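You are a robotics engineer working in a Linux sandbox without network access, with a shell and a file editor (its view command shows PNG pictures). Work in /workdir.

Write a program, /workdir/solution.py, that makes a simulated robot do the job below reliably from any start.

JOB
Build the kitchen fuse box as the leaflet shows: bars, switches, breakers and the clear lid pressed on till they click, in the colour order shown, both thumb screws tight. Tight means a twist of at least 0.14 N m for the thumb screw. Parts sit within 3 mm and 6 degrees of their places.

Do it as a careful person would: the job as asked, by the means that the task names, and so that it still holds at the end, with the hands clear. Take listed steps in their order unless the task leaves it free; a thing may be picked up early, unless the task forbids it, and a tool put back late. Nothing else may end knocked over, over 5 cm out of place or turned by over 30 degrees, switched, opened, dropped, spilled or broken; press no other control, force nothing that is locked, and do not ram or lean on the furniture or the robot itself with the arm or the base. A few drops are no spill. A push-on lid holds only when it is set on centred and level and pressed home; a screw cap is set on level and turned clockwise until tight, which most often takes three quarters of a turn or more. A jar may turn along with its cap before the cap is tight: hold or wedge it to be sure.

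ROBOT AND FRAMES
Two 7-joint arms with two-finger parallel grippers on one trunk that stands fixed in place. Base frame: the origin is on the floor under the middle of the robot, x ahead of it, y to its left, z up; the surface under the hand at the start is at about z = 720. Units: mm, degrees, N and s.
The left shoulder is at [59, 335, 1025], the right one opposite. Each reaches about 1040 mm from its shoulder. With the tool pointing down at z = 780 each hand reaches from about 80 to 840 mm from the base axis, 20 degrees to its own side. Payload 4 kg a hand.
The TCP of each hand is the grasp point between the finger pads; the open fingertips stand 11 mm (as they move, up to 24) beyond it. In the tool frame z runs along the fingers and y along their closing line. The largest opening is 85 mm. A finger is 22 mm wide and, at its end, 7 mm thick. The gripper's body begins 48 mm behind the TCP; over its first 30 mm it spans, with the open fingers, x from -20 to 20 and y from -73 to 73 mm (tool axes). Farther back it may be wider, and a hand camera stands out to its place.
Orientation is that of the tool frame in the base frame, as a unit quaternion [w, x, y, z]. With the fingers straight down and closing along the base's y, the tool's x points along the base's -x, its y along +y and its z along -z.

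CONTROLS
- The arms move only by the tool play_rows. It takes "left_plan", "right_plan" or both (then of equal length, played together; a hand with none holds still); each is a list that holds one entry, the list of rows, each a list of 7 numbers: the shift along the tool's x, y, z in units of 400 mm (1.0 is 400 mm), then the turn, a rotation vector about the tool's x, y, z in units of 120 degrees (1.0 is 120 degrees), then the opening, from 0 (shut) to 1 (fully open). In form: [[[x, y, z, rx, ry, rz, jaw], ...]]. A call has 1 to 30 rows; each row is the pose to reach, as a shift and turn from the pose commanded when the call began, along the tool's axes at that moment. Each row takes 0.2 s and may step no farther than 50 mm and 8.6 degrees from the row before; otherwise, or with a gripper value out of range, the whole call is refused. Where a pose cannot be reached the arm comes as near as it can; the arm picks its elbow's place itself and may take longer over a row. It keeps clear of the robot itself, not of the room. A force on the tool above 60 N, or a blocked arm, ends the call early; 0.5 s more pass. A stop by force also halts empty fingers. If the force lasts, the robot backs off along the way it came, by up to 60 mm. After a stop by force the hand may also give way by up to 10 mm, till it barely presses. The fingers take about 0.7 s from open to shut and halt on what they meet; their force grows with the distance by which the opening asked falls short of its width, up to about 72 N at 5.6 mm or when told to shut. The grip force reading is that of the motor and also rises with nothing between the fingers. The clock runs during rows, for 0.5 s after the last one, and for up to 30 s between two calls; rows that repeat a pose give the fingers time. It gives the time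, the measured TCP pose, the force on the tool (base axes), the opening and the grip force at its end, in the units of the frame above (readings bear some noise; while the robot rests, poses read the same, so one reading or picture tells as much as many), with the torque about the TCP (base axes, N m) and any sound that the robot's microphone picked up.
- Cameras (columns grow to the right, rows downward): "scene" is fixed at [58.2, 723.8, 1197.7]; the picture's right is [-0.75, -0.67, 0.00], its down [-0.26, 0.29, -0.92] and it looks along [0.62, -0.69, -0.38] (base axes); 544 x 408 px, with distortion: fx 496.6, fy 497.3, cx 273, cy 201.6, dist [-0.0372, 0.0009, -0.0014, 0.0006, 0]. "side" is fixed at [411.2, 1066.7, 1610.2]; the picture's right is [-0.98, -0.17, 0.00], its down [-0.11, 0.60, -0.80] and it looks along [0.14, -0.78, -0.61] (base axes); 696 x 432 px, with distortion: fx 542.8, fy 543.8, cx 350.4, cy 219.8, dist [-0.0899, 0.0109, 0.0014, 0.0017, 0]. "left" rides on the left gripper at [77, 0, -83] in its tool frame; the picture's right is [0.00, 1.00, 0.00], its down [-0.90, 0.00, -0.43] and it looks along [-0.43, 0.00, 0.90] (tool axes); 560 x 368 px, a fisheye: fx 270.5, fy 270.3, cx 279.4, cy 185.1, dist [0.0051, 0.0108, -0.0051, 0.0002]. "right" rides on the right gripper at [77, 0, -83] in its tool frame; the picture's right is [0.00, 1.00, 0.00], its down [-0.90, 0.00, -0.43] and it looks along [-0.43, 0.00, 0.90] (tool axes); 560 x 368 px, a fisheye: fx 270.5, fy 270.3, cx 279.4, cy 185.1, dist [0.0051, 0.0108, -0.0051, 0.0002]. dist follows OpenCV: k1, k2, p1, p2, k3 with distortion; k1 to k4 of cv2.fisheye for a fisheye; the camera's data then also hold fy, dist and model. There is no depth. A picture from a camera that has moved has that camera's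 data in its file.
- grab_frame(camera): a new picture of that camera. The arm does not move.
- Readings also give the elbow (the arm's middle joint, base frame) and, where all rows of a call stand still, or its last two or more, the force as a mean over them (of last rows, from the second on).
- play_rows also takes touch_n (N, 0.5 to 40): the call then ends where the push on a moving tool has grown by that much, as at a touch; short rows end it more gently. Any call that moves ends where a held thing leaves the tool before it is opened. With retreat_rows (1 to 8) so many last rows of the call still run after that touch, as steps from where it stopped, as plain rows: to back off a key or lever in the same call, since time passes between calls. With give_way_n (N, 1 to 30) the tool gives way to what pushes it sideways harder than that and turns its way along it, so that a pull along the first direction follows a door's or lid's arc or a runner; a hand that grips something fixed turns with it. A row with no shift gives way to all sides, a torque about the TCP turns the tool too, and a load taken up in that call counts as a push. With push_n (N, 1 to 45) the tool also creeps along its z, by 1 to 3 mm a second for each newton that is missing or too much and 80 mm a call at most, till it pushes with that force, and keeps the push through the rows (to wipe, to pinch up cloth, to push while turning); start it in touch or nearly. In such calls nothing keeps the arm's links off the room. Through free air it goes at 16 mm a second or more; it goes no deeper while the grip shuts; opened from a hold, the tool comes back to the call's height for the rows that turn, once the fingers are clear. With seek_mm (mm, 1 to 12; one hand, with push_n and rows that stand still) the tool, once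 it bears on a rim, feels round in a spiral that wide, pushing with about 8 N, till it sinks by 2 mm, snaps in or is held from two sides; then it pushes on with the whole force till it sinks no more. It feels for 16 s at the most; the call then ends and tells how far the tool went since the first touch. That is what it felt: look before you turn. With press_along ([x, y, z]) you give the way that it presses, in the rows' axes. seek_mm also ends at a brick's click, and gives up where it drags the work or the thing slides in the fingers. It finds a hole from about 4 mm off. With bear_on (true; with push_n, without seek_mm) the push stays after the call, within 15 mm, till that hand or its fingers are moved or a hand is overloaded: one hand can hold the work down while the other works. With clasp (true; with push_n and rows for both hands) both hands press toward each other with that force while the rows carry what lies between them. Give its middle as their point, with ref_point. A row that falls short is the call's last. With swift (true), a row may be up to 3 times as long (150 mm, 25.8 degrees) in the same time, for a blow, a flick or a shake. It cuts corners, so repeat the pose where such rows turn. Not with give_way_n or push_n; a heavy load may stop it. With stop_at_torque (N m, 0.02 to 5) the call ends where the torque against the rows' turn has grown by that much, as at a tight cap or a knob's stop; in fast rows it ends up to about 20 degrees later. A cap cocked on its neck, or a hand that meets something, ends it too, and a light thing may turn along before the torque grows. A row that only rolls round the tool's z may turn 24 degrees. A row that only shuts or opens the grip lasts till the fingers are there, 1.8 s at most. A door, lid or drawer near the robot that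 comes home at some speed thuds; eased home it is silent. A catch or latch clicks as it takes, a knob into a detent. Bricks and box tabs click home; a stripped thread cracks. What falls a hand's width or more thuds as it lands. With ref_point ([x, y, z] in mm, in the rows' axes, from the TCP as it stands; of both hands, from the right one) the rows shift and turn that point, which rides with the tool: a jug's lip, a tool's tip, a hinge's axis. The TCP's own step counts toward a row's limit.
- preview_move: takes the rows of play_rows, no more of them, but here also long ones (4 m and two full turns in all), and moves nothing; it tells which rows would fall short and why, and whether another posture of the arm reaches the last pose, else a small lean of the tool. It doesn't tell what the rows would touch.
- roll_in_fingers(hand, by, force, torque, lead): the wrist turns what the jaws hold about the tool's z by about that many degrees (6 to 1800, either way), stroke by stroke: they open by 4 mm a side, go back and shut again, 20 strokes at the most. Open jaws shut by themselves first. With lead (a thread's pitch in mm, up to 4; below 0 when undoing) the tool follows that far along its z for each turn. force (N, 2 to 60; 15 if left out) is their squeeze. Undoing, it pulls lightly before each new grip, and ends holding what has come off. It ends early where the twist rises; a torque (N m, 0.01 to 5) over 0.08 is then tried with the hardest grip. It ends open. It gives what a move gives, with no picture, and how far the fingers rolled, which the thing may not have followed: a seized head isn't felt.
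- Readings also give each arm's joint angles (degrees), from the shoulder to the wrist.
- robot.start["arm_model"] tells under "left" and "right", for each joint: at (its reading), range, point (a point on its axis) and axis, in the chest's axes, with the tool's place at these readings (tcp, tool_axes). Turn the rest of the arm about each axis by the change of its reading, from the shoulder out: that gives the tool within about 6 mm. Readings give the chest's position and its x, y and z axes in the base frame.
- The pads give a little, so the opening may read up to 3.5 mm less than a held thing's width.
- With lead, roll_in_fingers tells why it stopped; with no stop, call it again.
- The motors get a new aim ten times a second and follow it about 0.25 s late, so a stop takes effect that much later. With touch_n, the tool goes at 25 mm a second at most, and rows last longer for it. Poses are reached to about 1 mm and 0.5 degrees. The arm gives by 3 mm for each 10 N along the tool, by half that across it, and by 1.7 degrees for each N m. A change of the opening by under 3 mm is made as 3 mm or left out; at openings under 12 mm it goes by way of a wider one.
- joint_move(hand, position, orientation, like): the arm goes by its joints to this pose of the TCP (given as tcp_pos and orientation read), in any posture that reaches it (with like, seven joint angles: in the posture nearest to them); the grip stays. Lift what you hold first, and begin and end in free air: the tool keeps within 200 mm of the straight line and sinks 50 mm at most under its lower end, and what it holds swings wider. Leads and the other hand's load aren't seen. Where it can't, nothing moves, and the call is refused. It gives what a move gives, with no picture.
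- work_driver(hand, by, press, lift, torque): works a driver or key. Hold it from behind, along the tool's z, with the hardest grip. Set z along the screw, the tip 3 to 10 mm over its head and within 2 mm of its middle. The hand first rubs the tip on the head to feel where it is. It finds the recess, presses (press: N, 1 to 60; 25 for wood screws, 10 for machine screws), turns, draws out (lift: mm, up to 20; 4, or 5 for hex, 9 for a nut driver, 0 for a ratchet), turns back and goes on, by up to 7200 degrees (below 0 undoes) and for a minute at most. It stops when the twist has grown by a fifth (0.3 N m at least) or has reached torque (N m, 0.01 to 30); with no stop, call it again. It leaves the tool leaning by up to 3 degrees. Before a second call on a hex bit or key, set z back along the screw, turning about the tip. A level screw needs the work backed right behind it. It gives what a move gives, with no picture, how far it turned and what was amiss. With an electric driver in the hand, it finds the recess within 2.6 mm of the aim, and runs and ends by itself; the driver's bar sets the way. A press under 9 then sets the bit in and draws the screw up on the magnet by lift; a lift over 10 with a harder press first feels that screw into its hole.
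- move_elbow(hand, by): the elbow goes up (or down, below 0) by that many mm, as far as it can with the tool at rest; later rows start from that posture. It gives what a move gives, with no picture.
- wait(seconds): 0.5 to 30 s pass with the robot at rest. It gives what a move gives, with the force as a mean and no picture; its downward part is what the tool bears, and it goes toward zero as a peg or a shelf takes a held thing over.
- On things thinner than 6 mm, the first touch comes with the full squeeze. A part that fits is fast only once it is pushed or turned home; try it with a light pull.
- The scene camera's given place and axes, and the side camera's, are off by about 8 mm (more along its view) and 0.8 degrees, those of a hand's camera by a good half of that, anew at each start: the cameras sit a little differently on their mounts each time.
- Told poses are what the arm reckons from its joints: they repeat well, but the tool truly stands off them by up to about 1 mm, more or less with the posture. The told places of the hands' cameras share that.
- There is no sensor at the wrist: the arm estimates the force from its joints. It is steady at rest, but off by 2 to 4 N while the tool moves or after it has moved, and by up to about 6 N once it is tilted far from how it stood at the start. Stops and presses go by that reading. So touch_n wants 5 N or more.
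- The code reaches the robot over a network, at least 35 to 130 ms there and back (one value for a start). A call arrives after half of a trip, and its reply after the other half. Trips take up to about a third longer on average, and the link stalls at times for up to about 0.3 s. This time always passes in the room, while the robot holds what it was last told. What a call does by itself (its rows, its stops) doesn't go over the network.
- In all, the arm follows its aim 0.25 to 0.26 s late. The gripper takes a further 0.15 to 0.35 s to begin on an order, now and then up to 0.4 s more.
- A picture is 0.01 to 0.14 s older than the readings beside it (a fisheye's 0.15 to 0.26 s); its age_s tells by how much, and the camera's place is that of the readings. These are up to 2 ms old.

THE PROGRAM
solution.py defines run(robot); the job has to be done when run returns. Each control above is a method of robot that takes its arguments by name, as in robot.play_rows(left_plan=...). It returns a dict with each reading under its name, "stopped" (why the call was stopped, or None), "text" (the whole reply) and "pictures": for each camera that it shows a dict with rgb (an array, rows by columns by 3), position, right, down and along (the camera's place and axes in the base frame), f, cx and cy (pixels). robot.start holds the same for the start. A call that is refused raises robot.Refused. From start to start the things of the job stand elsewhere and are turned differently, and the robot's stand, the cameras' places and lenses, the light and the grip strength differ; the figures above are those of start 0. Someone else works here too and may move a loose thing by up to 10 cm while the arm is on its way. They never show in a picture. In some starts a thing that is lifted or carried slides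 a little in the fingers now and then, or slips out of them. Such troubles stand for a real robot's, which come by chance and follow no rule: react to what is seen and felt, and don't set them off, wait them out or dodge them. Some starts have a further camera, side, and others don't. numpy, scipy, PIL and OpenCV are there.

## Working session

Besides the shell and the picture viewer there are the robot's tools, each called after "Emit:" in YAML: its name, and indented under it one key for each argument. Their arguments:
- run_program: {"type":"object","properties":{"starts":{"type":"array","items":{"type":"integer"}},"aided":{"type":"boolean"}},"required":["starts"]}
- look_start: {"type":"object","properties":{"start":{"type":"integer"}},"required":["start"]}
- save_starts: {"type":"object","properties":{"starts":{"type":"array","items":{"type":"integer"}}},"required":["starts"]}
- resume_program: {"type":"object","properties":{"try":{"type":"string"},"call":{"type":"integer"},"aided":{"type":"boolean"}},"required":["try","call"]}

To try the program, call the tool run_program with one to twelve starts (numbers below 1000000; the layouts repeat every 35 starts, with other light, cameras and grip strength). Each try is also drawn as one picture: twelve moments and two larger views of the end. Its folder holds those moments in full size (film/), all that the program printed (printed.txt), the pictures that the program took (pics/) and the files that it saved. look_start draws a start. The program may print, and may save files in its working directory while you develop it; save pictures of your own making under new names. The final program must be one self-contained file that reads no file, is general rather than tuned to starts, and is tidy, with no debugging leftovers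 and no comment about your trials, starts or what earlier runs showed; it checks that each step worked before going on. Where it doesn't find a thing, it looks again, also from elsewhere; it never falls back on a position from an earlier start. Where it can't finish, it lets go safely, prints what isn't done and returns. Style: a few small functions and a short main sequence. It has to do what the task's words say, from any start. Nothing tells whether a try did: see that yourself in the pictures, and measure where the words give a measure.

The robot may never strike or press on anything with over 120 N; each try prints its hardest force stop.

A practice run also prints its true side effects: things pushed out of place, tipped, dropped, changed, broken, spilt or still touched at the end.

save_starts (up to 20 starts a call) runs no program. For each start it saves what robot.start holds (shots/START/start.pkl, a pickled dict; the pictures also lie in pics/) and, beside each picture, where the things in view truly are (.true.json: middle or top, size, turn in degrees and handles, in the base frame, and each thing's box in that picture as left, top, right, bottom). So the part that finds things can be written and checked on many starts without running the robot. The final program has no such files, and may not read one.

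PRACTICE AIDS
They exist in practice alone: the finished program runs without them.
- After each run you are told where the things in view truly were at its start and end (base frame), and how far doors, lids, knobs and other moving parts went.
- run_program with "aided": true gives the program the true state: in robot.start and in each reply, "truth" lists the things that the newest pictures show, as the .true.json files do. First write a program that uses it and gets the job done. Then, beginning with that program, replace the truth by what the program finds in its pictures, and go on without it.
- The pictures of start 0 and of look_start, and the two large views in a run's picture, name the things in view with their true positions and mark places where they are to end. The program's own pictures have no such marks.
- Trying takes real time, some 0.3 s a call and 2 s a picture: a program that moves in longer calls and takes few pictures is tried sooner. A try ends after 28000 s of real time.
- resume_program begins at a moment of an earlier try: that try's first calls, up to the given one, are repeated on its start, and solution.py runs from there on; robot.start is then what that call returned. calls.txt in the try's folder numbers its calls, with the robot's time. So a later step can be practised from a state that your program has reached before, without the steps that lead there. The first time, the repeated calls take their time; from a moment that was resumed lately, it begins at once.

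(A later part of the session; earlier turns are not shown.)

```bash
cd /workdir && cat src/j_world.py src/l_main.py
```

```text
# ---------------------------------------------------------------- moving about and keeping track

OVERVIEW = [(560, 460, 1000), (740, 460, 1040), (740, 280, 1040), (560, 280, 1000), (560, 100, 1000), (740, 100, 1040)]
CALIBRATION = [(25, 0, 0), (25, 90, 0), (55, 20, 0), (25, -90, 0), (10, -150, 0)]
ALL_ROUND = [(0, -120, 18), (0, 0, 12), (0, 120, 18)]
NEAR, ON_THE_LEVEL = (5, 3, 2, 1.2, 0.8), np.array([1, 1, 0, 0, 0, 1])


def slab(name, size, height, pose):
    return Thing(name, Shape([Block('', *size, (0, height))], 0), pose)


def passing_over(arm, heights, tools, gap):
    """The tool poses, raised to a level at which the hand and its load clear the heights, and drawn within reach."""
    widths = [round(arm.grip)] if arm.load else [0, FULL_OPENING - PLAY]
    points = np.vstack([points for width in widths for points in hand_points(width)])
    points = np.r_[points, carry(arm.held, arm.load.shape.edge)] if arm.load else points
    for _ in range(4):
        tools = arm.kinematics.within_reach(tools)
        places = carry(tools, points)
        level = (tools[:, 2, 3] + (height_at(heights, places) + gap - places[..., 2]).max(1)).max()
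        tools[:, 2, 3] = np.maximum(tools[:, 2, 3], level)
    return arm.kinematics.within_reach(tools)


def fly(arm, heights, goal, *later):
    """Brings a hand over everything to the goal, or as near above it as there is room; an empty hand opens there."""
    goal = passing_over(arm, heights, goal[None], 12)[0]
    posture = arm.posture(goal, *later)
    count = int(max(norm((goal - arm.pose)[:3, 3]) / 39, np.abs(posture - arm.joints).max() / 7.5)) + 2
    path = np.linspace(arm.pose, goal, count)
    path[1:-1, :3, :3] = arm.kinematics.orientation(np.linspace(arm.joints, posture, count))[1:-1]
    path = passing_over(arm, heights, path, 22)
    if (rise := path[0, 2, 3] - arm.pose[2, 3]) > 3:
        arm.move(*arm.column(arm.pose, 0, rise)[1:])
    arrived = arm.move(*path[1:])
    if arm.stopped:
        raise Trouble(f'the {arm.side} arm was stopped on its way')
    if not arrived or np.abs(posture - arm.joints).max() > 25:
        arm.move(arm.column(arm.pose, 0, 30)[-1])
        arm.swing(arm.column(path[-1], 0, 30)[-1], posture)
    arm.move(*arm.column(goal, arm.pose[2, 3] - goal[2, 3], 0)[1:], jaw=None if arm.load else FULL_OPENING, still=2)


def laid_flat(shape, pose):
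    """The pose, made to lie flat on the mat or the table if it all but does."""
    axis = np.abs(pose[2, :3]).argmax()
    tilt = np.degrees(np.cross(pose[:3, axis] * np.sign(pose[2, axis]), Z))
    flat = nudge(middle_of(shape, pose), np.r_[0, 0, 0, tilt]) @ shift(-shape.centre)
    flats = [shift(0, 0, floor - carry(flat, shape.corners)[:, 2].min()) @ flat for floor in (MAT_TOP, TABLE)]
    return next((flat for flat in flats if norm(carry(flat, shape.corners) - carry(pose, shape.corners)).max() < 2.5), pose)


def find_box(views):
    """The pose of the box's base, which stands on the mat."""
    scan = Scan(views, [slab('mat', (2000, 2000), MAT_THICKNESS, shift(700, 0, TABLE))], BENCH_LOW, BENCH_HIGH)
    guesses = scan.guesses(Thing('base', BASE), (Z,), 4, False)
    fits = [refine(BASE, pose, views, []) for guess in guesses for pose in (guess, reversed_pose(BASE, guess))]
    return max(fits, key=lambda found: found[1], default=(None, 0))


def upright_at(pose, height):
    """The pose's place and heading, level at this height."""
    return shift(*pose[:2, 3], height) @ turn(Z, np.degrees(np.arctan2(pose[1, 0], pose[0, 0])))


def calibrate(views, box):
    """Corrects the cameras' places and colours by pictures of the box; returns its pose and the share of its edges met."""
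    for reaches in ((10, 7, 5, 3, 2), (4, 3, 2, 1.2, 0.8), (2, 1.2, 0.8, 0.8)):
        box, support = fit(BASE, box, views, slack=(5, 5, 3, 0.1, 0.1, 1), reaches=reaches, remount=1)
    points, samples = carry(box, BASE.face), collections.defaultdict(list)
    for view in views:
        facing = (BASE.face_colour == 'white') & ((unit(view.pose[:3, 3] - points) @ box[:3, :3] * BASE.face_out).sum(1) > 0.5)
        samples[view.mount] += list(sample(view.rgb, view.project(points[unhidden(view, points, facing, [(BASE, box)])])))
    for mount, colours in samples.items():
        mount.white = np.median(colours, 0)
    return upright_at(box, MAT_TOP), support


class Bench:
    """The two arms, and what is known of the things round them."""

    def __init__(self, robot):
        self.arms, self.parts = [Arm(robot, side) for side in ('left', 'right')], kit()
        self.mat, self.base = Thing('mat', MAT), Thing('base', BASE)
        self.scenery = [slab('unseen', (900, 2000), 130, shift(900, 0, TABLE))]

    def things(self, *but):
        but = [*but, *(arm.load for arm in self.arms)]
        return [thing for thing in (self.mat, self.base, *self.scenery, *self.parts) if thing.pose is not None and thing not in but]

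    def loose(self):
        return [part for part in self.parts if not part.fitted]

    def room(self, *but, margins=MARGINS):
        return Room(self.arms, self.things(*but), margins)

    def park(self, *arms):
        for arm in arms:
            if norm((arm.pose - arm.parking)[:3, 3]) > 100:
                fly(arm, height_map(self.things(), 25), arm.parking)

    def travel(self, arm, goal, *later):
        self.park(*(other for other in self.arms if other is not arm))
        fly(arm, height_map(self.things(), 25), goal, *later)

    def overview(self, offset):
        """Pictures of the whole bench from straight above."""
        for (arm, side), place in itertools.product(zip(self.arms, BOTH), OVERVIEW):
            self.travel(arm, shift(np.add(place, offset) * (1, side, 1)) @ DOWN @ turn(Z, 90) @ inv(CAMERA))
            yield arm.look()

    def peer(self, arm, point, distance, angles):
        """Pictures of a spot, with the hand at each of these leans towards the robot, headings and tilts."""
        heading = np.degrees(np.arctan2(*(point - arm.kinematics.shoulder)[1::-1]))
        for lean, yaw, tilt in angles:
            camera = turn(Z, heading) @ turn(Y, -lean) @ turn(Z, yaw) @ turn(Y, tilt) @ DOWN @ CAMERA
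            self.travel(arm, shift(point - camera[:3, 3] - distance * camera[:3, 2]) @ camera @ inv(CAMERA))
            yield arm.look()

    def survey(self):
        """Finds the box, learns the cameras' errors from it, and finds all that lies round it."""
        views = []
        for offset in ((0, 0, 0), (-40, -80, 0), (30, 60, 30)):
            views += self.overview(offset)
            if self.base.pose is None:
                self.meet_box(views)
            if self.base.pose is not None and self.take_stock(views):
                return
        if self.base.pose is None:
            raise Trouble('the box is not to be found')

    def meet_box(self, views):
        box, mark = find_box(views)
        if mark < 0.25:
            return
        close = [view for arm in self.arms[::-1] for view in self.peer(arm, box[:3, 3] + 13 * Z, 270, CALIBRATION)]
        box, support = calibrate(close, upright_at(box, MAT_TOP))
        if support > 0.4:
            self.mat.place(box), self.base.place(box)
            heaps = find_heaps(Scan(views, [self.mat], BENCH_LOW, BENCH_HIGH))
            self.scenery = [Thing('leaflet', LEAFLET, find_leaflet(views, box, solids([self.base]))[0]), Thing('clutter', SURROUNDINGS, box), *heaps]

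    def take_stock(self, views):
        """Finds the loose parts anew, the plain blank last; tells whether none is missing."""
        box, loose = self.base.pose, self.loose()
        for part in loose:
            part.pose = None
        for parts in ([part for part in loose if part.name != 'blank module'], loose):
            find(parts, views, [*self.things(), slab('roof', (170, 250), 40, box)], (450, box[1, 3] - 520), (950, box[1, 3] + 520))
        for part in loose:
            part.sure = part.pose is not None and part.pose[2, 2] > 0.9
            if part.pose is not None:
                part.place(laid_flat(part.shape, part.pose))
        return all(part.pose is not None for part in loose)

    def search(self, part):
        """Looks for a part from all round where it was last known, then farther out, then over the whole bench."""
        if part.pose is not None:
            spot, part.pose = part.middle, None
            spot[2] = min(spot[2], height_at(height_map(self.things()), spot) + 15)
            arm = min(self.arms, key=lambda arm: norm(arm.kinematics.shoulder - spot))
            for distance, reach, angles in ((185, 90, ALL_ROUND), (320, 230, [(10, 110, 0), (25, 0, 0), (10, -110, 0)])):
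                find([part], list(self.peer(arm, spot, distance, angles)), self.things(), spot[:2] - reach, spot[:2] + reach)
                if part.pose is not None:
                    part.place(laid_flat(part.shape, part.pose))
                    part.sure = distance < 200 or part.pose[2, 2] > 0.9
                    return
        self.take_stock(list(self.overview(np.random.default_rng().uniform(-40, 40, 3))))

    def sight(self, part, view, guesses, slack):
        """Corrects a part's pose by one picture, which has to show it near one of the guesses."""
        others = neighbours(part.shape, part.pose, solids(self.things(part, self.mat)))
        guesses = [*guesses, settle(part.shape, guesses[0], [view], others, (4, 2), ON_THE_LEVEL)]
        fits = [fit(part.shape, guess, [view], others, slack, shift(part.middle), NEAR, STEADY) for guess in guesses]
        marks = [abs(support * colour_mark(colour_tests(part.shape, pose, [view], others), pose)) ** 0.5 for pose, support in fits]
        if max(marks) < 0.25:
            part.lose('is not where it was')
        part.place(fits[np.argmax(marks)][0])
        return marks

    def box_in(self, view, *hiding):
        """The box's pose as one picture shows it; where the mat has slid, what is on it is taken to have gone along."""
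        cover = next((part for part in self.parts if part.shape is COVER and part.fitted), None)
        mark, seat = (cover, cover.seat) if cover else (self.base, SAME)
        others = [*neighbours(mark.shape, mark.pose, solids(self.things(mark, self.mat, self.base))), *hiding]
        fits = [fit(mark.shape, mark.pose, [view], others, slack, None, reaches, STEADY)
                for slack, reaches in (((1.5, 1.5, 1, 0.15, 0.15, 0.2), NEAR), ((8, 8, 1, 0.15, 0.15, 2), (16, 11, 8, *NEAR)))]
        pose, support = fits[fits[1][1] > fits[0][1] + 0.05]
        if support < 0.2:
            raise Trouble('the box is not to be seen')
        slide = upright_at(pose, mark.pose[2, 3]) @ inv(upright_at(mark.pose, mark.pose[2, 3]))
        if norm(carry(slide @ mark.pose, BASE.corners) - carry(mark.pose, BASE.corners)).max() > 2:
            for thing in self.things(*self.scenery):
                thing.place(slide @ thing.pose)
        return pose @ inv(seat)


# ---------------------------------------------------------------- the job

def next_hop(bench, part):
    """Which part to move next for this one's sake, and how: itself, or one that is or will be in the way."""
    box, room = bench.base.pose, bench.room(part)
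    others = sorted((other for other in bench.loose() if other is not part and other.pose is not None), key=lambda other: norm(other.middle - part.middle))
    for other in others if part.shape is COVER else ():
        x, y, _ = carry(inv(box), other.middle[None])[0]
        if x > BASE.high[0] and abs(y) < BASE.high[1] + 40 and (hop := hop_aside(bench.room(other, margins=TIGHT), other, box[:3, 3])):
            return other, hop
    if hop := hop_to_seat(room, part, box @ part.seat):
        return part, hop
    near = [] if room.reaches(part) else [other for other in others if norm(other.middle - part.middle) < 170]
    for count, other in enumerate(near, 1):
        if bench.room(part, *near[:count]).reaches(part) and (hop := hop_aside(bench.room(other), other, part.middle)):
            return other, hop
    if hop := hop_aside(bench.room(part, margins=TIGHT), part, part.middle):
        return part, hop
    part.lose('cannot be grasped')


def advance(bench, part):
    """Takes the next step towards fitting a part."""
    for arm in bench.arms:
        if arm.load:
            return set_aside(bench, arm)
    if not part.sure:
        return bench.search(part)
    seat = bench.base.pose @ part.seat
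    distance, angle = part.offset(seat)
    if distance < 2.5 and angle < 6 and (part.clicked or not (part.snaps or part.shape is SCREW)):
        part.fitted = True
        return part.place(part.pose if part.shape is COVER else seat)
    if part.shape is SCREW and distance < part.entry and angle < 15:
        return tighten(bench, part)
    mover, hop = next_hop(bench, part)
    if not mover.sure:
        return bench.search(mover)
    pick(bench, mover, hop)
    (insert if norm((hop.target - seat)[:2, 3]) < 1 else put_down)(bench, hop.arm, hop.target)


def attempt(robot, step, *arguments):
    """Takes a step; what goes wrong is told, and left to the next step to put right."""
    try:
        step(*arguments)
    except (Trouble, robot.Refused) as trouble:
        print(f'Trouble: {trouble}')


def run(robot):
    bench = Bench(robot)
    for _ in range(2):
        if bench.base.pose is None:
            attempt(robot, bench.survey)
    for part in bench.parts if bench.base.pose is not None else ():
        for _ in range(20):
            if not part.fitted:
                attempt(robot, advance, bench, part)
        if not part.fitted:
            break
    for arm in bench.arms:
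        if arm.load:
            attempt(robot, set_aside, bench, arm)
        attempt(robot, bench.park, arm)
    print('Not done: ' + ', '.join(part.name for part in bench.loose()) if bench.loose() else 'The fuse box is built.')
```

```bash
cd /workdir && cat src/k_skills.py tail.py rl.py
```

```text
# ---------------------------------------------------------------- handling parts

HOVER = 32
TAPS = [0 * X, *(radius * turn(Z, angle)[:3, 0] for radius, step in ((0.9, 90), (1.8, 45)) for angle in range(0, 360, step))]
SLIDES = np.array([(x, 0, z, 0, pitch, 0) for x, z, pitch in itertools.product((0, 4, -4), (0, 4, -4), (0, 6, -6))])
THREAD_PITCH, TIGHT_TWIST, STROKE = 0.8, 0.3, 8


def need_room(bench, arm, part, tool, width):
    if np.isinf(Room([arm], bench.things(part), TIGHT).costs(tool, round(width), 0)).all():
        raise Trouble(f'the hand has no room with the {part.name}')


def lower(arm, tool, height=0, **options):
    """Feels its way down to a height over a tool pose; returns how far short of that it met something."""
    column = arm.column(tool, arm.pose[2, 3] - tool[2, 3], height, along_pads=not arm.load)
    arm.move(column[0], still=1, **options)
    arm.move(*column[1:], step=5, touch_n=8)
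    return arm.pose[2, 3] - column[-1, 2, 3]


def withdraw(arm):
    arm.move(*arm.column(arm.pose, 0, 30, along_pads=True)[1:], step=10)


def pick(bench, part, hop):
    """Grasps a part where the hand's camera shows it, and lifts it."""
    arm, grasp = hop.arm, inv(part.pose) @ hop.start @ hop.grasp
    bench.travel(arm, shift(0, 0, 45) @ part.pose @ grasp)
    bench.sight(part, arm.look(), [part.pose], (3, 3, 0.7, 0.3, 0.3, 3))
    tool = part.pose @ grasp
    need_room(bench, arm, part, tool, hop.width)
    if lower(arm, tool, jaw=hop.width + PLAY) > 3:
        withdraw(arm)
        part.lose('is not free for the fingers')
    miss = (inv(tool) @ arm.pose)[:3, 3]
    arm.move(jaw=0, still=1)
    if not 0.65 * hop.width < arm.width < hop.width + 3:
        arm.move(jaw=hop.width + PLAY, still=1)
        withdraw(arm)
        part.lose('was not grasped as planned')
    arm.load, arm.held, arm.grip, part.clicked = part, shift(-miss * (1, 0, 1)) @ inv(hop.grasp), float(arm.width), False
    withdraw(arm)


def let_go(arm):
    arm.unload()
    arm.move(jaw=arm.grip + PLAY, still=1)
    withdraw(arm)


def look_at_load(arm):
    """Takes a picture and corrects by it how the load sits in the fingers, where it may have slid."""
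    view, shape = arm.look(), arm.load.shape
    pads, start = view.tool @ shift(0, 0, fingertip(arm.grip) - 10), view.tool @ arm.held
    for _ in range(4):
        fits = [fit(shape, twisted(start, pads, slide), [view], (), (1, 0.7, 1, 0.5, 1, 0.5), pads, wobble=STEADY) for slide in SLIDES]
        marks = [support * colour_mark(colour_tests(shape, pose, [view], ()), pose) for pose, support in fits]
        best = np.argmax(marks) if max(marks) > 1.15 * marks[0] else 0
        start = fits[best][0]
        if best == 0:
            break
    arm.held = inv(view.tool) @ start
    return view


def put_down(bench, arm, target):
    """Sets the load down on the bench."""
    bench.travel(arm, shift(0, 0, HOVER) @ target @ inv(arm.held))
    look_at_load(arm)
    need_room(bench, arm, arm.load, target @ inv(arm.held), arm.grip)
    if lower(arm, target @ inv(arm.held)) > 8:
        raise Trouble(f'something is in the way of the {arm.load.name}')
    part = arm.load
    let_go(arm)
    part.place(laid_flat(part.shape, part.pose))


def set_aside(bench, arm):
    """Puts the load down somewhere else, in whatever way the grasp allows."""
    part, room = arm.load, Room([arm], bench.things())
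    rests = np.array([rest @ twin for on_table in (False, True) for rest in room.rests(part, on_table) for twin in part.twins]).reshape(-1, 4, 4)
    costs = room.costs(rests @ inv(arm.held), round(arm.grip))[0] + 3 * (norm((rests - arm.pose @ arm.held)[:, :2, 3]) < 60) + 3 * (rests[:, 0, 3] < 520)
    if not np.isfinite(costs).any():
        raise Trouble(f'there is no place for the {part.name}')
    put_down(bench, arm, rests[costs.argmin()])
    part.sure = False


def aim(bench, arm, seat):
    """The tool pose that brings the load on to its seat, by one picture of both."""
    view = look_at_load(arm)
    return bench.box_in(view, (arm.load.shape, view.tool @ arm.held)) @ seat @ inv(arm.held)


def feel_in(arm, tool, release):
    """Lowers the load on to its seat, tapping round the aim until it is in its guides."""
    height = HOVER
    for tap in TAPS:
        arm.move(shift(0, 0, height - arm.pose[2, 3] + tool[2, 3]) @ arm.pose, shift(tap + height * Z) @ tool)
        arm.move(shift(tap + (release - 1) * Z) @ tool, step=3, touch_n=6)
        height = arm.pose[2, 3] - tool[2, 3] + 2
        if height - 2 < arm.load.entry:
            return
    raise Trouble(f'the {arm.load.name} does not go in')


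def press_home(arm):
    """Presses the load down, harder each time, until it clicks; the push leans back as the arm's own leans out."""
    way = unit(0.2 * unit((arm.kinematics.shoulder - arm.pose[:3, 3]) * (1, 1, 0)) - Z)
    for force in (25, 35, 45, 45):
        if not arm.load.clicked:
            arm.move(still=8, push_n=force, press_along=(way @ arm.pose[:3, :3]).tolist())


def insert(bench, arm, target):
    """Puts the load in its place in the box and lets go."""
    part, seat = arm.load, inv(bench.base.pose) @ target
    release, seat[2, 3] = seat[2, 3] - part.seat[2, 3], part.seat[2, 3]
    bench.travel(arm, shift(0, part.sidestep, HOVER) @ bench.base.pose @ seat @ inv(arm.held))
    tool = aim(bench, arm, seat)
    need_room(bench, arm, part, shift(0, 0, release + 2) @ tool, arm.grip)
    lower(arm, shift(0, part.sidestep, 0) @ tool, HOVER)
    arm.move(still=2)
    feel_in(arm, aim(bench, arm, seat), release)
    if part.snaps:
        press_home(arm)
    let_go(arm)
    check(bench, arm, part)


def check(bench, arm, part):
    """Looks at a part that has just been put in."""
    bench.travel(arm, arm.pose)
    view = arm.look()
    box = bench.box_in(view)
    bench.sight(part, view, [box @ part.seat, part.pose], (1.5, 1.5, 2, 2, 2, 2))
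    part.place(bench.base.pose @ inv(box) @ part.pose)


def tighten(bench, screw):
    """Turns a screw that stands in its hole down, stroke by stroke, until it resists twice running."""
    grip, count = screw.grips[0], len(screw.twins)
    costs = bench.room(screw).holds(screw, [grip], bench.base.pose @ screw.seat, 40)
    costs = np.max([np.roll(costs, k, 1) for k in range(STROKE)], 0) + grip.costs
    if not np.isfinite(costs).any():
        raise Trouble('there is no room to turn the screw')
    arm, twin, grasp = np.unravel_index(costs.argmin(), costs.shape)
    arm, angles = bench.arms[arm], (twin - np.linspace(0, STROKE - 1, 2 * STROKE - 1)) * 360 / count
    stroke = np.array([screw.seat @ turn(Z, angle) @ grip.tools[grasp] for angle in angles])
    bench.travel(arm, shift(0, 0, 45) @ bench.base.pose @ stroke[0], *bench.base.pose @ stroke[::2])
    stroke, height, stalls = bench.box_in(arm.look()) @ stroke, screw.releases[0], 0
    if lower(arm, stroke[0], height, jaw=grip.width + PLAY + 2) > 3:
        screw.lose('is not free for the fingers')
    for _ in range(30):
        arm.move(jaw=grip.width - 2.5, still=1)
        if arm.width < grip.width - 2:
            break
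        arm.move(*(shift(0, 0, height - k / 30) @ tool for k, tool in enumerate(stroke) if k), stop_at_torque=TIGHT_TWIST)
        done = norm(apart(stroke, arm.pose)[:, 3:]).argmin()
        stalls = stalls + 1 if 'torque' in arm.stopped and done < 6 else 0
        arm.move(jaw=grip.width + PLAY + 2, still=1)
        if stalls == 2:
            break
        height = max(height - THREAD_PITCH * (angles[0] - angles[done]) / 360, 0)
        arm.move(*shift(0, 0, height) @ stroke[:max(done, 1)][::-1])
    withdraw(arm)
    check(bench, arm, screw)
    screw.clicked = stalls == 2


# ================= development tail (never part of the final program)
import pickle, time, os, traceback
np.set_printoptions(precision=1, suppress=True, linewidth=220)
OPT = {}
#OPTS
class Logged:
    def __init__(s, robot):
        s.robot=robot; s.start=robot.start; s.Refused=robot.Refused; s.log=[]; s.n=0; s.t=0; s.pics=0; s.truth={}
    def __getattr__(s, name):
        f=getattr(s.robot,name)
        def call(**kw):
            s.n+=1; r=f(**kw); s.t=r.get('t',s.t); s.last=r
            for t in r.get('truth',()) if name=='grab_frame' else (): pass
            s.log.append((s.n,name,kw,{k:v for k,v in r.items() if k!='pictures'}))
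            e=' | '.join(l for l in r['text'].split('\n') if l.strip() and not l.startswith(('t:','left_','right_','chest','left joints allow','right joints allow','taken','stops so far')))
            if name!='grab_frame':
                side='left' if 'left_plan' in kw or kw.get('hand')=='left' else 'right'
                if e or name=='joint_move' or 'push_n' in kw or 'stop_at_torque' in kw:
                    say('   .',name[:5],{k:v for k,v in kw.items() if k in('push_n','touch_n')},np.array(r[side+'_tcp_pos']),'F',np.array(r[side+'_force']),'M',r[side+'_ft_torque'],e.split('; the commanded')[0].replace('the force on the tool changed by as much as was asked','touch')[:170])
            else: s.pics+=1
            return r
        return call
LOG=[]; DATA=[]; R=None; T0=time.time()
def say(*a):
    line=f'[{R.n} t{R.t:.0f} r{time.time()-T0:.0f}] '+' '.join(map(str,a)); LOG.append(line)
    with open('dev.txt','a') as f: f.write(line+'\n')
def vdat(v): return dict(n=getattr(v,'n',None),error=v.mount.error.copy(),white=v.mount.white.copy(),opening=v.opening,told=v.told)
def wrap(owner,name,before=None,after=None):
    f=owner[name] if isinstance(owner,dict) else getattr(owner,name)
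    def g(*a,**k):
        c=before(*a,**k) if before else None; r=f(*a,**k)
        if after: after(c,r,*a,**k)
        return r
    if isinstance(owner,dict): owner[name]=g
    else: setattr(owner,name,g)
G=globals(); lean=lambda T:round(float(np.degrees(np.arccos(np.clip(-T[2,2],-1,1)))))
def pz(p): return 'None' if p.pose is None else f'{p.middle} up{p.pose[2,:3]} yaw{np.degrees(np.arctan2(p.pose[1,1],p.pose[0,1])):.0f}'
def true_of(p):
    ts=[t for t in R.last.get('truth',()) if 'centre' in t]
    if not ts or p.pose is None: return ''
    t=min(ts,key=lambda t:norm(np.array(t['centre'])-p.middle)); return f"TRUE {t['name']} {np.array(t['centre'])-p.middle} yaw{t.get('yaw')} tilt{t.get('tilt')}"
def snap(b): return dict(parts=[(p.pose,p.sure,p.clicked,p.fitted) for p in b.parts],box=b.base.pose,scenery=[(t.name,[(x.mid,x.half) for x in t.shape.blocks],t.pose) for t in b.scenery],arms=[dict(error=a.mount.error,white=a.mount.white,bias=a.bias,held=a.held,grip=a.grip,jaw=a.jaw,load=b.parts.index(a.load) if a.load else None) for a in b.arms])
def restore(b,s):
    for p,(pose,p.sure,p.clicked,p.fitted) in zip(b.parts,s['parts']):
        if pose is not None: p.place(pose)
    b.mat.place(s['box']); b.base.place(s['box'])
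    b.scenery=[Thing(n,LEAFLET if n=='leaflet' else Shape([Block('',*zip(m-h,m+h)) for m,h in bl],0),pose) for n,bl,pose in s['scenery']]
    for a,d in zip(b.arms,s['arms']):
        a.mount.error,a.mount.white,a.held,a.grip,a.jaw=d['error'],d['white'],d['held'],d['grip'],d['jaw']; a.load=None if d['load'] is None else b.parts[d['load']]
LASTFIT=[]
wrap(G,'fit',after=lambda c,r,*a,**k:LASTFIT.append(r[1]))
def _look(c,r,a): r.n=R.n; DATA.append(('look',R.n,a.side,vdat(r),R.last.get('truth')))
wrap(Arm,'look',after=_look)
def _adv(b,p): DATA.append(('state',R.n,b.parts.index(p),snap(b))); pickle.dump((R.log,DATA),open('log.pkl','wb'))
wrap(G,'advance',before=_adv,after=lambda c,r,b,p:p.fitted and say('FITTED',p.name))
wrap(G,'next_hop',after=lambda c,r,b,p:say('HOP',r[0].name,pz(r[0]),r[1].arm.side,f'w{r[1].width:.0f} lean {lean(r[1].start@r[1].grasp)}>{lean(r[1].target@r[1].grasp)} cost {r[1].cost:.1f} to',middle_of(r[0].shape,r[1].target)[:3,3],'up',r[1].target[2,:3]))
wrap(G,'calibrate',after=lambda c,r,v,b:say('calibrated',untwist(r[0]),round(r[1],2),[(untwist(m.error),m.white) for m in {x.mount for x in v}]))
wrap(G,'find_box',after=lambda c,r,v:say('box',untwist(r[0]),round(r[1],2)))
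wrap(Bench,'take_stock',after=lambda c,r,b,v:say('stock',r,[(t.name,t.middle) for t in b.scenery],''.join(f"\n      {p.name} {pz(p)} {getattr(p,'mark',0):.2f}" for p in b.loose())))
wrap(Bench,'search',before=lambda b,p:(say('search',p.name,pz(p)),DATA.append(('search',R.n,b.parts.index(p),snap(b)))),after=lambda c,r,b,p:say('  found',pz(p),f"{getattr(p,'mark',0):.2f}",true_of(p)))
def _s0(b,p,v,g,s): DATA.append(('sight',v.n,b.parts.index(p),snap(b),g,s)); return middle_of(p.shape,g[0])
wrap(Bench,'sight',before=_s0,after=lambda c,r,b,p,v,g,s:say('  sight',p.name,apart(middle_of(p.shape,p.pose),c),np.round(r,2).tolist(),true_of(p)))
def _b0(b,v,*h): LASTFIT.clear(); DATA.append(('box',v.n,snap(b))); return b.base.pose
wrap(Bench,'box_in',before=_b0,after=lambda c,r,b,v,*h:say('  box',np.round(apart(r,c),2).tolist(),np.round(LASTFIT,2).tolist()))
def _l0(a): LASTFIT.clear(); return a.held
def _l1(c,r,a):
    DATA.append(('load',r.n,a.load.name,c,a.held,a.grip)); p=Thing('',a.load.shape,r.tool@a.held); m=shift(a.load.shape.centre)
    say('  load',apart(a.held@m,c@m),f'first {LASTFIT[0]:.2f} best {max(LASTFIT):.2f} n{len(LASTFIT)} w{a.width}',true_of(p))
wrap(G,'look_at_load',before=_l0,after=_l1)
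wrap(G,'lower',after=lambda c,r,a,*x,**k:r>1 and say('  lower short',round(r,1)))
wrap(G,'feel_in',after=lambda c,r,a,tool,rel:(say('  in at',apart(a.pose,tool),'release',round(rel,1)),setattr(a,'aimed',tool)))
wrap(G,'press_home',after=lambda c,r,a:say('  pressed',apart(a.pose,a.aimed),a.load.clicked))
wrap(G,'check',after=lambda c,r,b,a,p:say('  check',np.round(p.offset(b.base.pose@p.seat),1)))
wrap(G,'fly',after=lambda c,r,a,*x:OPT.get('fly') and say('  fly',a.side,a.pose[:3,3],a.joints.round()))
_print=print
def print(*a): _print(*a); say(*a)
_run=run
def run(robot):
    global R
    R=Logged(robot)
    if 'resume' in OPT:
        log,data=pickle.load(open(f"/workdir/runs/{OPT['resume'][0]}/log.pkl",'rb')); first=pickle.load(open(f"/workdir/runs/{OPT['resume'][0]}/start.pkl",'rb'))
        now=dict(first); now.update({k:v for k,v in robot.wait(seconds=.5).items() if k!='pictures'}); now['pictures']={k:robot.grab_frame(camera=k)['pictures'][k] for k in('left','right')}; R.start=now
        state=[d for d in data if d[0]=='state' and d[1]==OPT['resume'][1]][-1][3]; Bench.survey=lambda b:restore(b,state)
    pickle.dump({k:v for k,v in R.start.items() if k!='pictures'},open('start.pkl','wb'))
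    if 'only' in OPT:
        adv=G['advance']
        def advance(b,p):
            if b.parts.index(p) in OPT['only']: return adv(b,p)
            p.fitted=True
        G['advance']=advance
    try: _run(R)
    except Exception: print(traceback.format_exc())
    finally: pickle.dump((R.log,DATA),open('log.pkl','wb')); _print('calls',R.n,'pics',R.pics,'t',R.t,'real',round(time.time()-T0),'cpu',round(time.process_time()))
exec(open('/workdir/dev.py').read())
SH={'grommet':GROMMET,'thumb screw':SCREW,'cover':COVER,'clear lid':LID,'busbar':BUSBAR,'blue bar':bar_shape('blue'),'green bar':bar_shape('green'),**{k:module_shape(*v) for k,v in KIND.items()}}
NAMES=['grommet']*3+['blue bar','green bar','busbar']+[r[0] for r in RAIL]+['cover','thumb screw','thumb screw','clear lid']
class Run:
    def __init__(s,name):
        s.dir=glob.glob(f'/workdir/runs/{name}')[0]; s.log,s.data=pickle.load(open(s.dir+'/log.pkl','rb')); s.looks={d[1]:d for d in s.data if d[0]=='look'}
    def of(s,tag): return [d for d in s.data if d[0]==tag]
    def view(s,n):
        _,_,side,d,truth=s.looks[n]; m=Mount(); m.error,m.white=d['error'],d['white']; v=loadv(files(s.dir)[sorted(s.looks).index(n)-len(s.looks)],m,d['opening']); assert np.abs(v.told-d['told']).max()<.3; v.truth=truth; v.n=n; v.side=side; return v
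def state_things(st,but=()):
    loads=[a['load'] for a in st['arms']]
    return [(BASE,st['box'])]+[(SH[NAMES[i]],p[0]) for i,p in enumerate(st['parts']) if p[0] is not None and i not in but and i not in loads]
```

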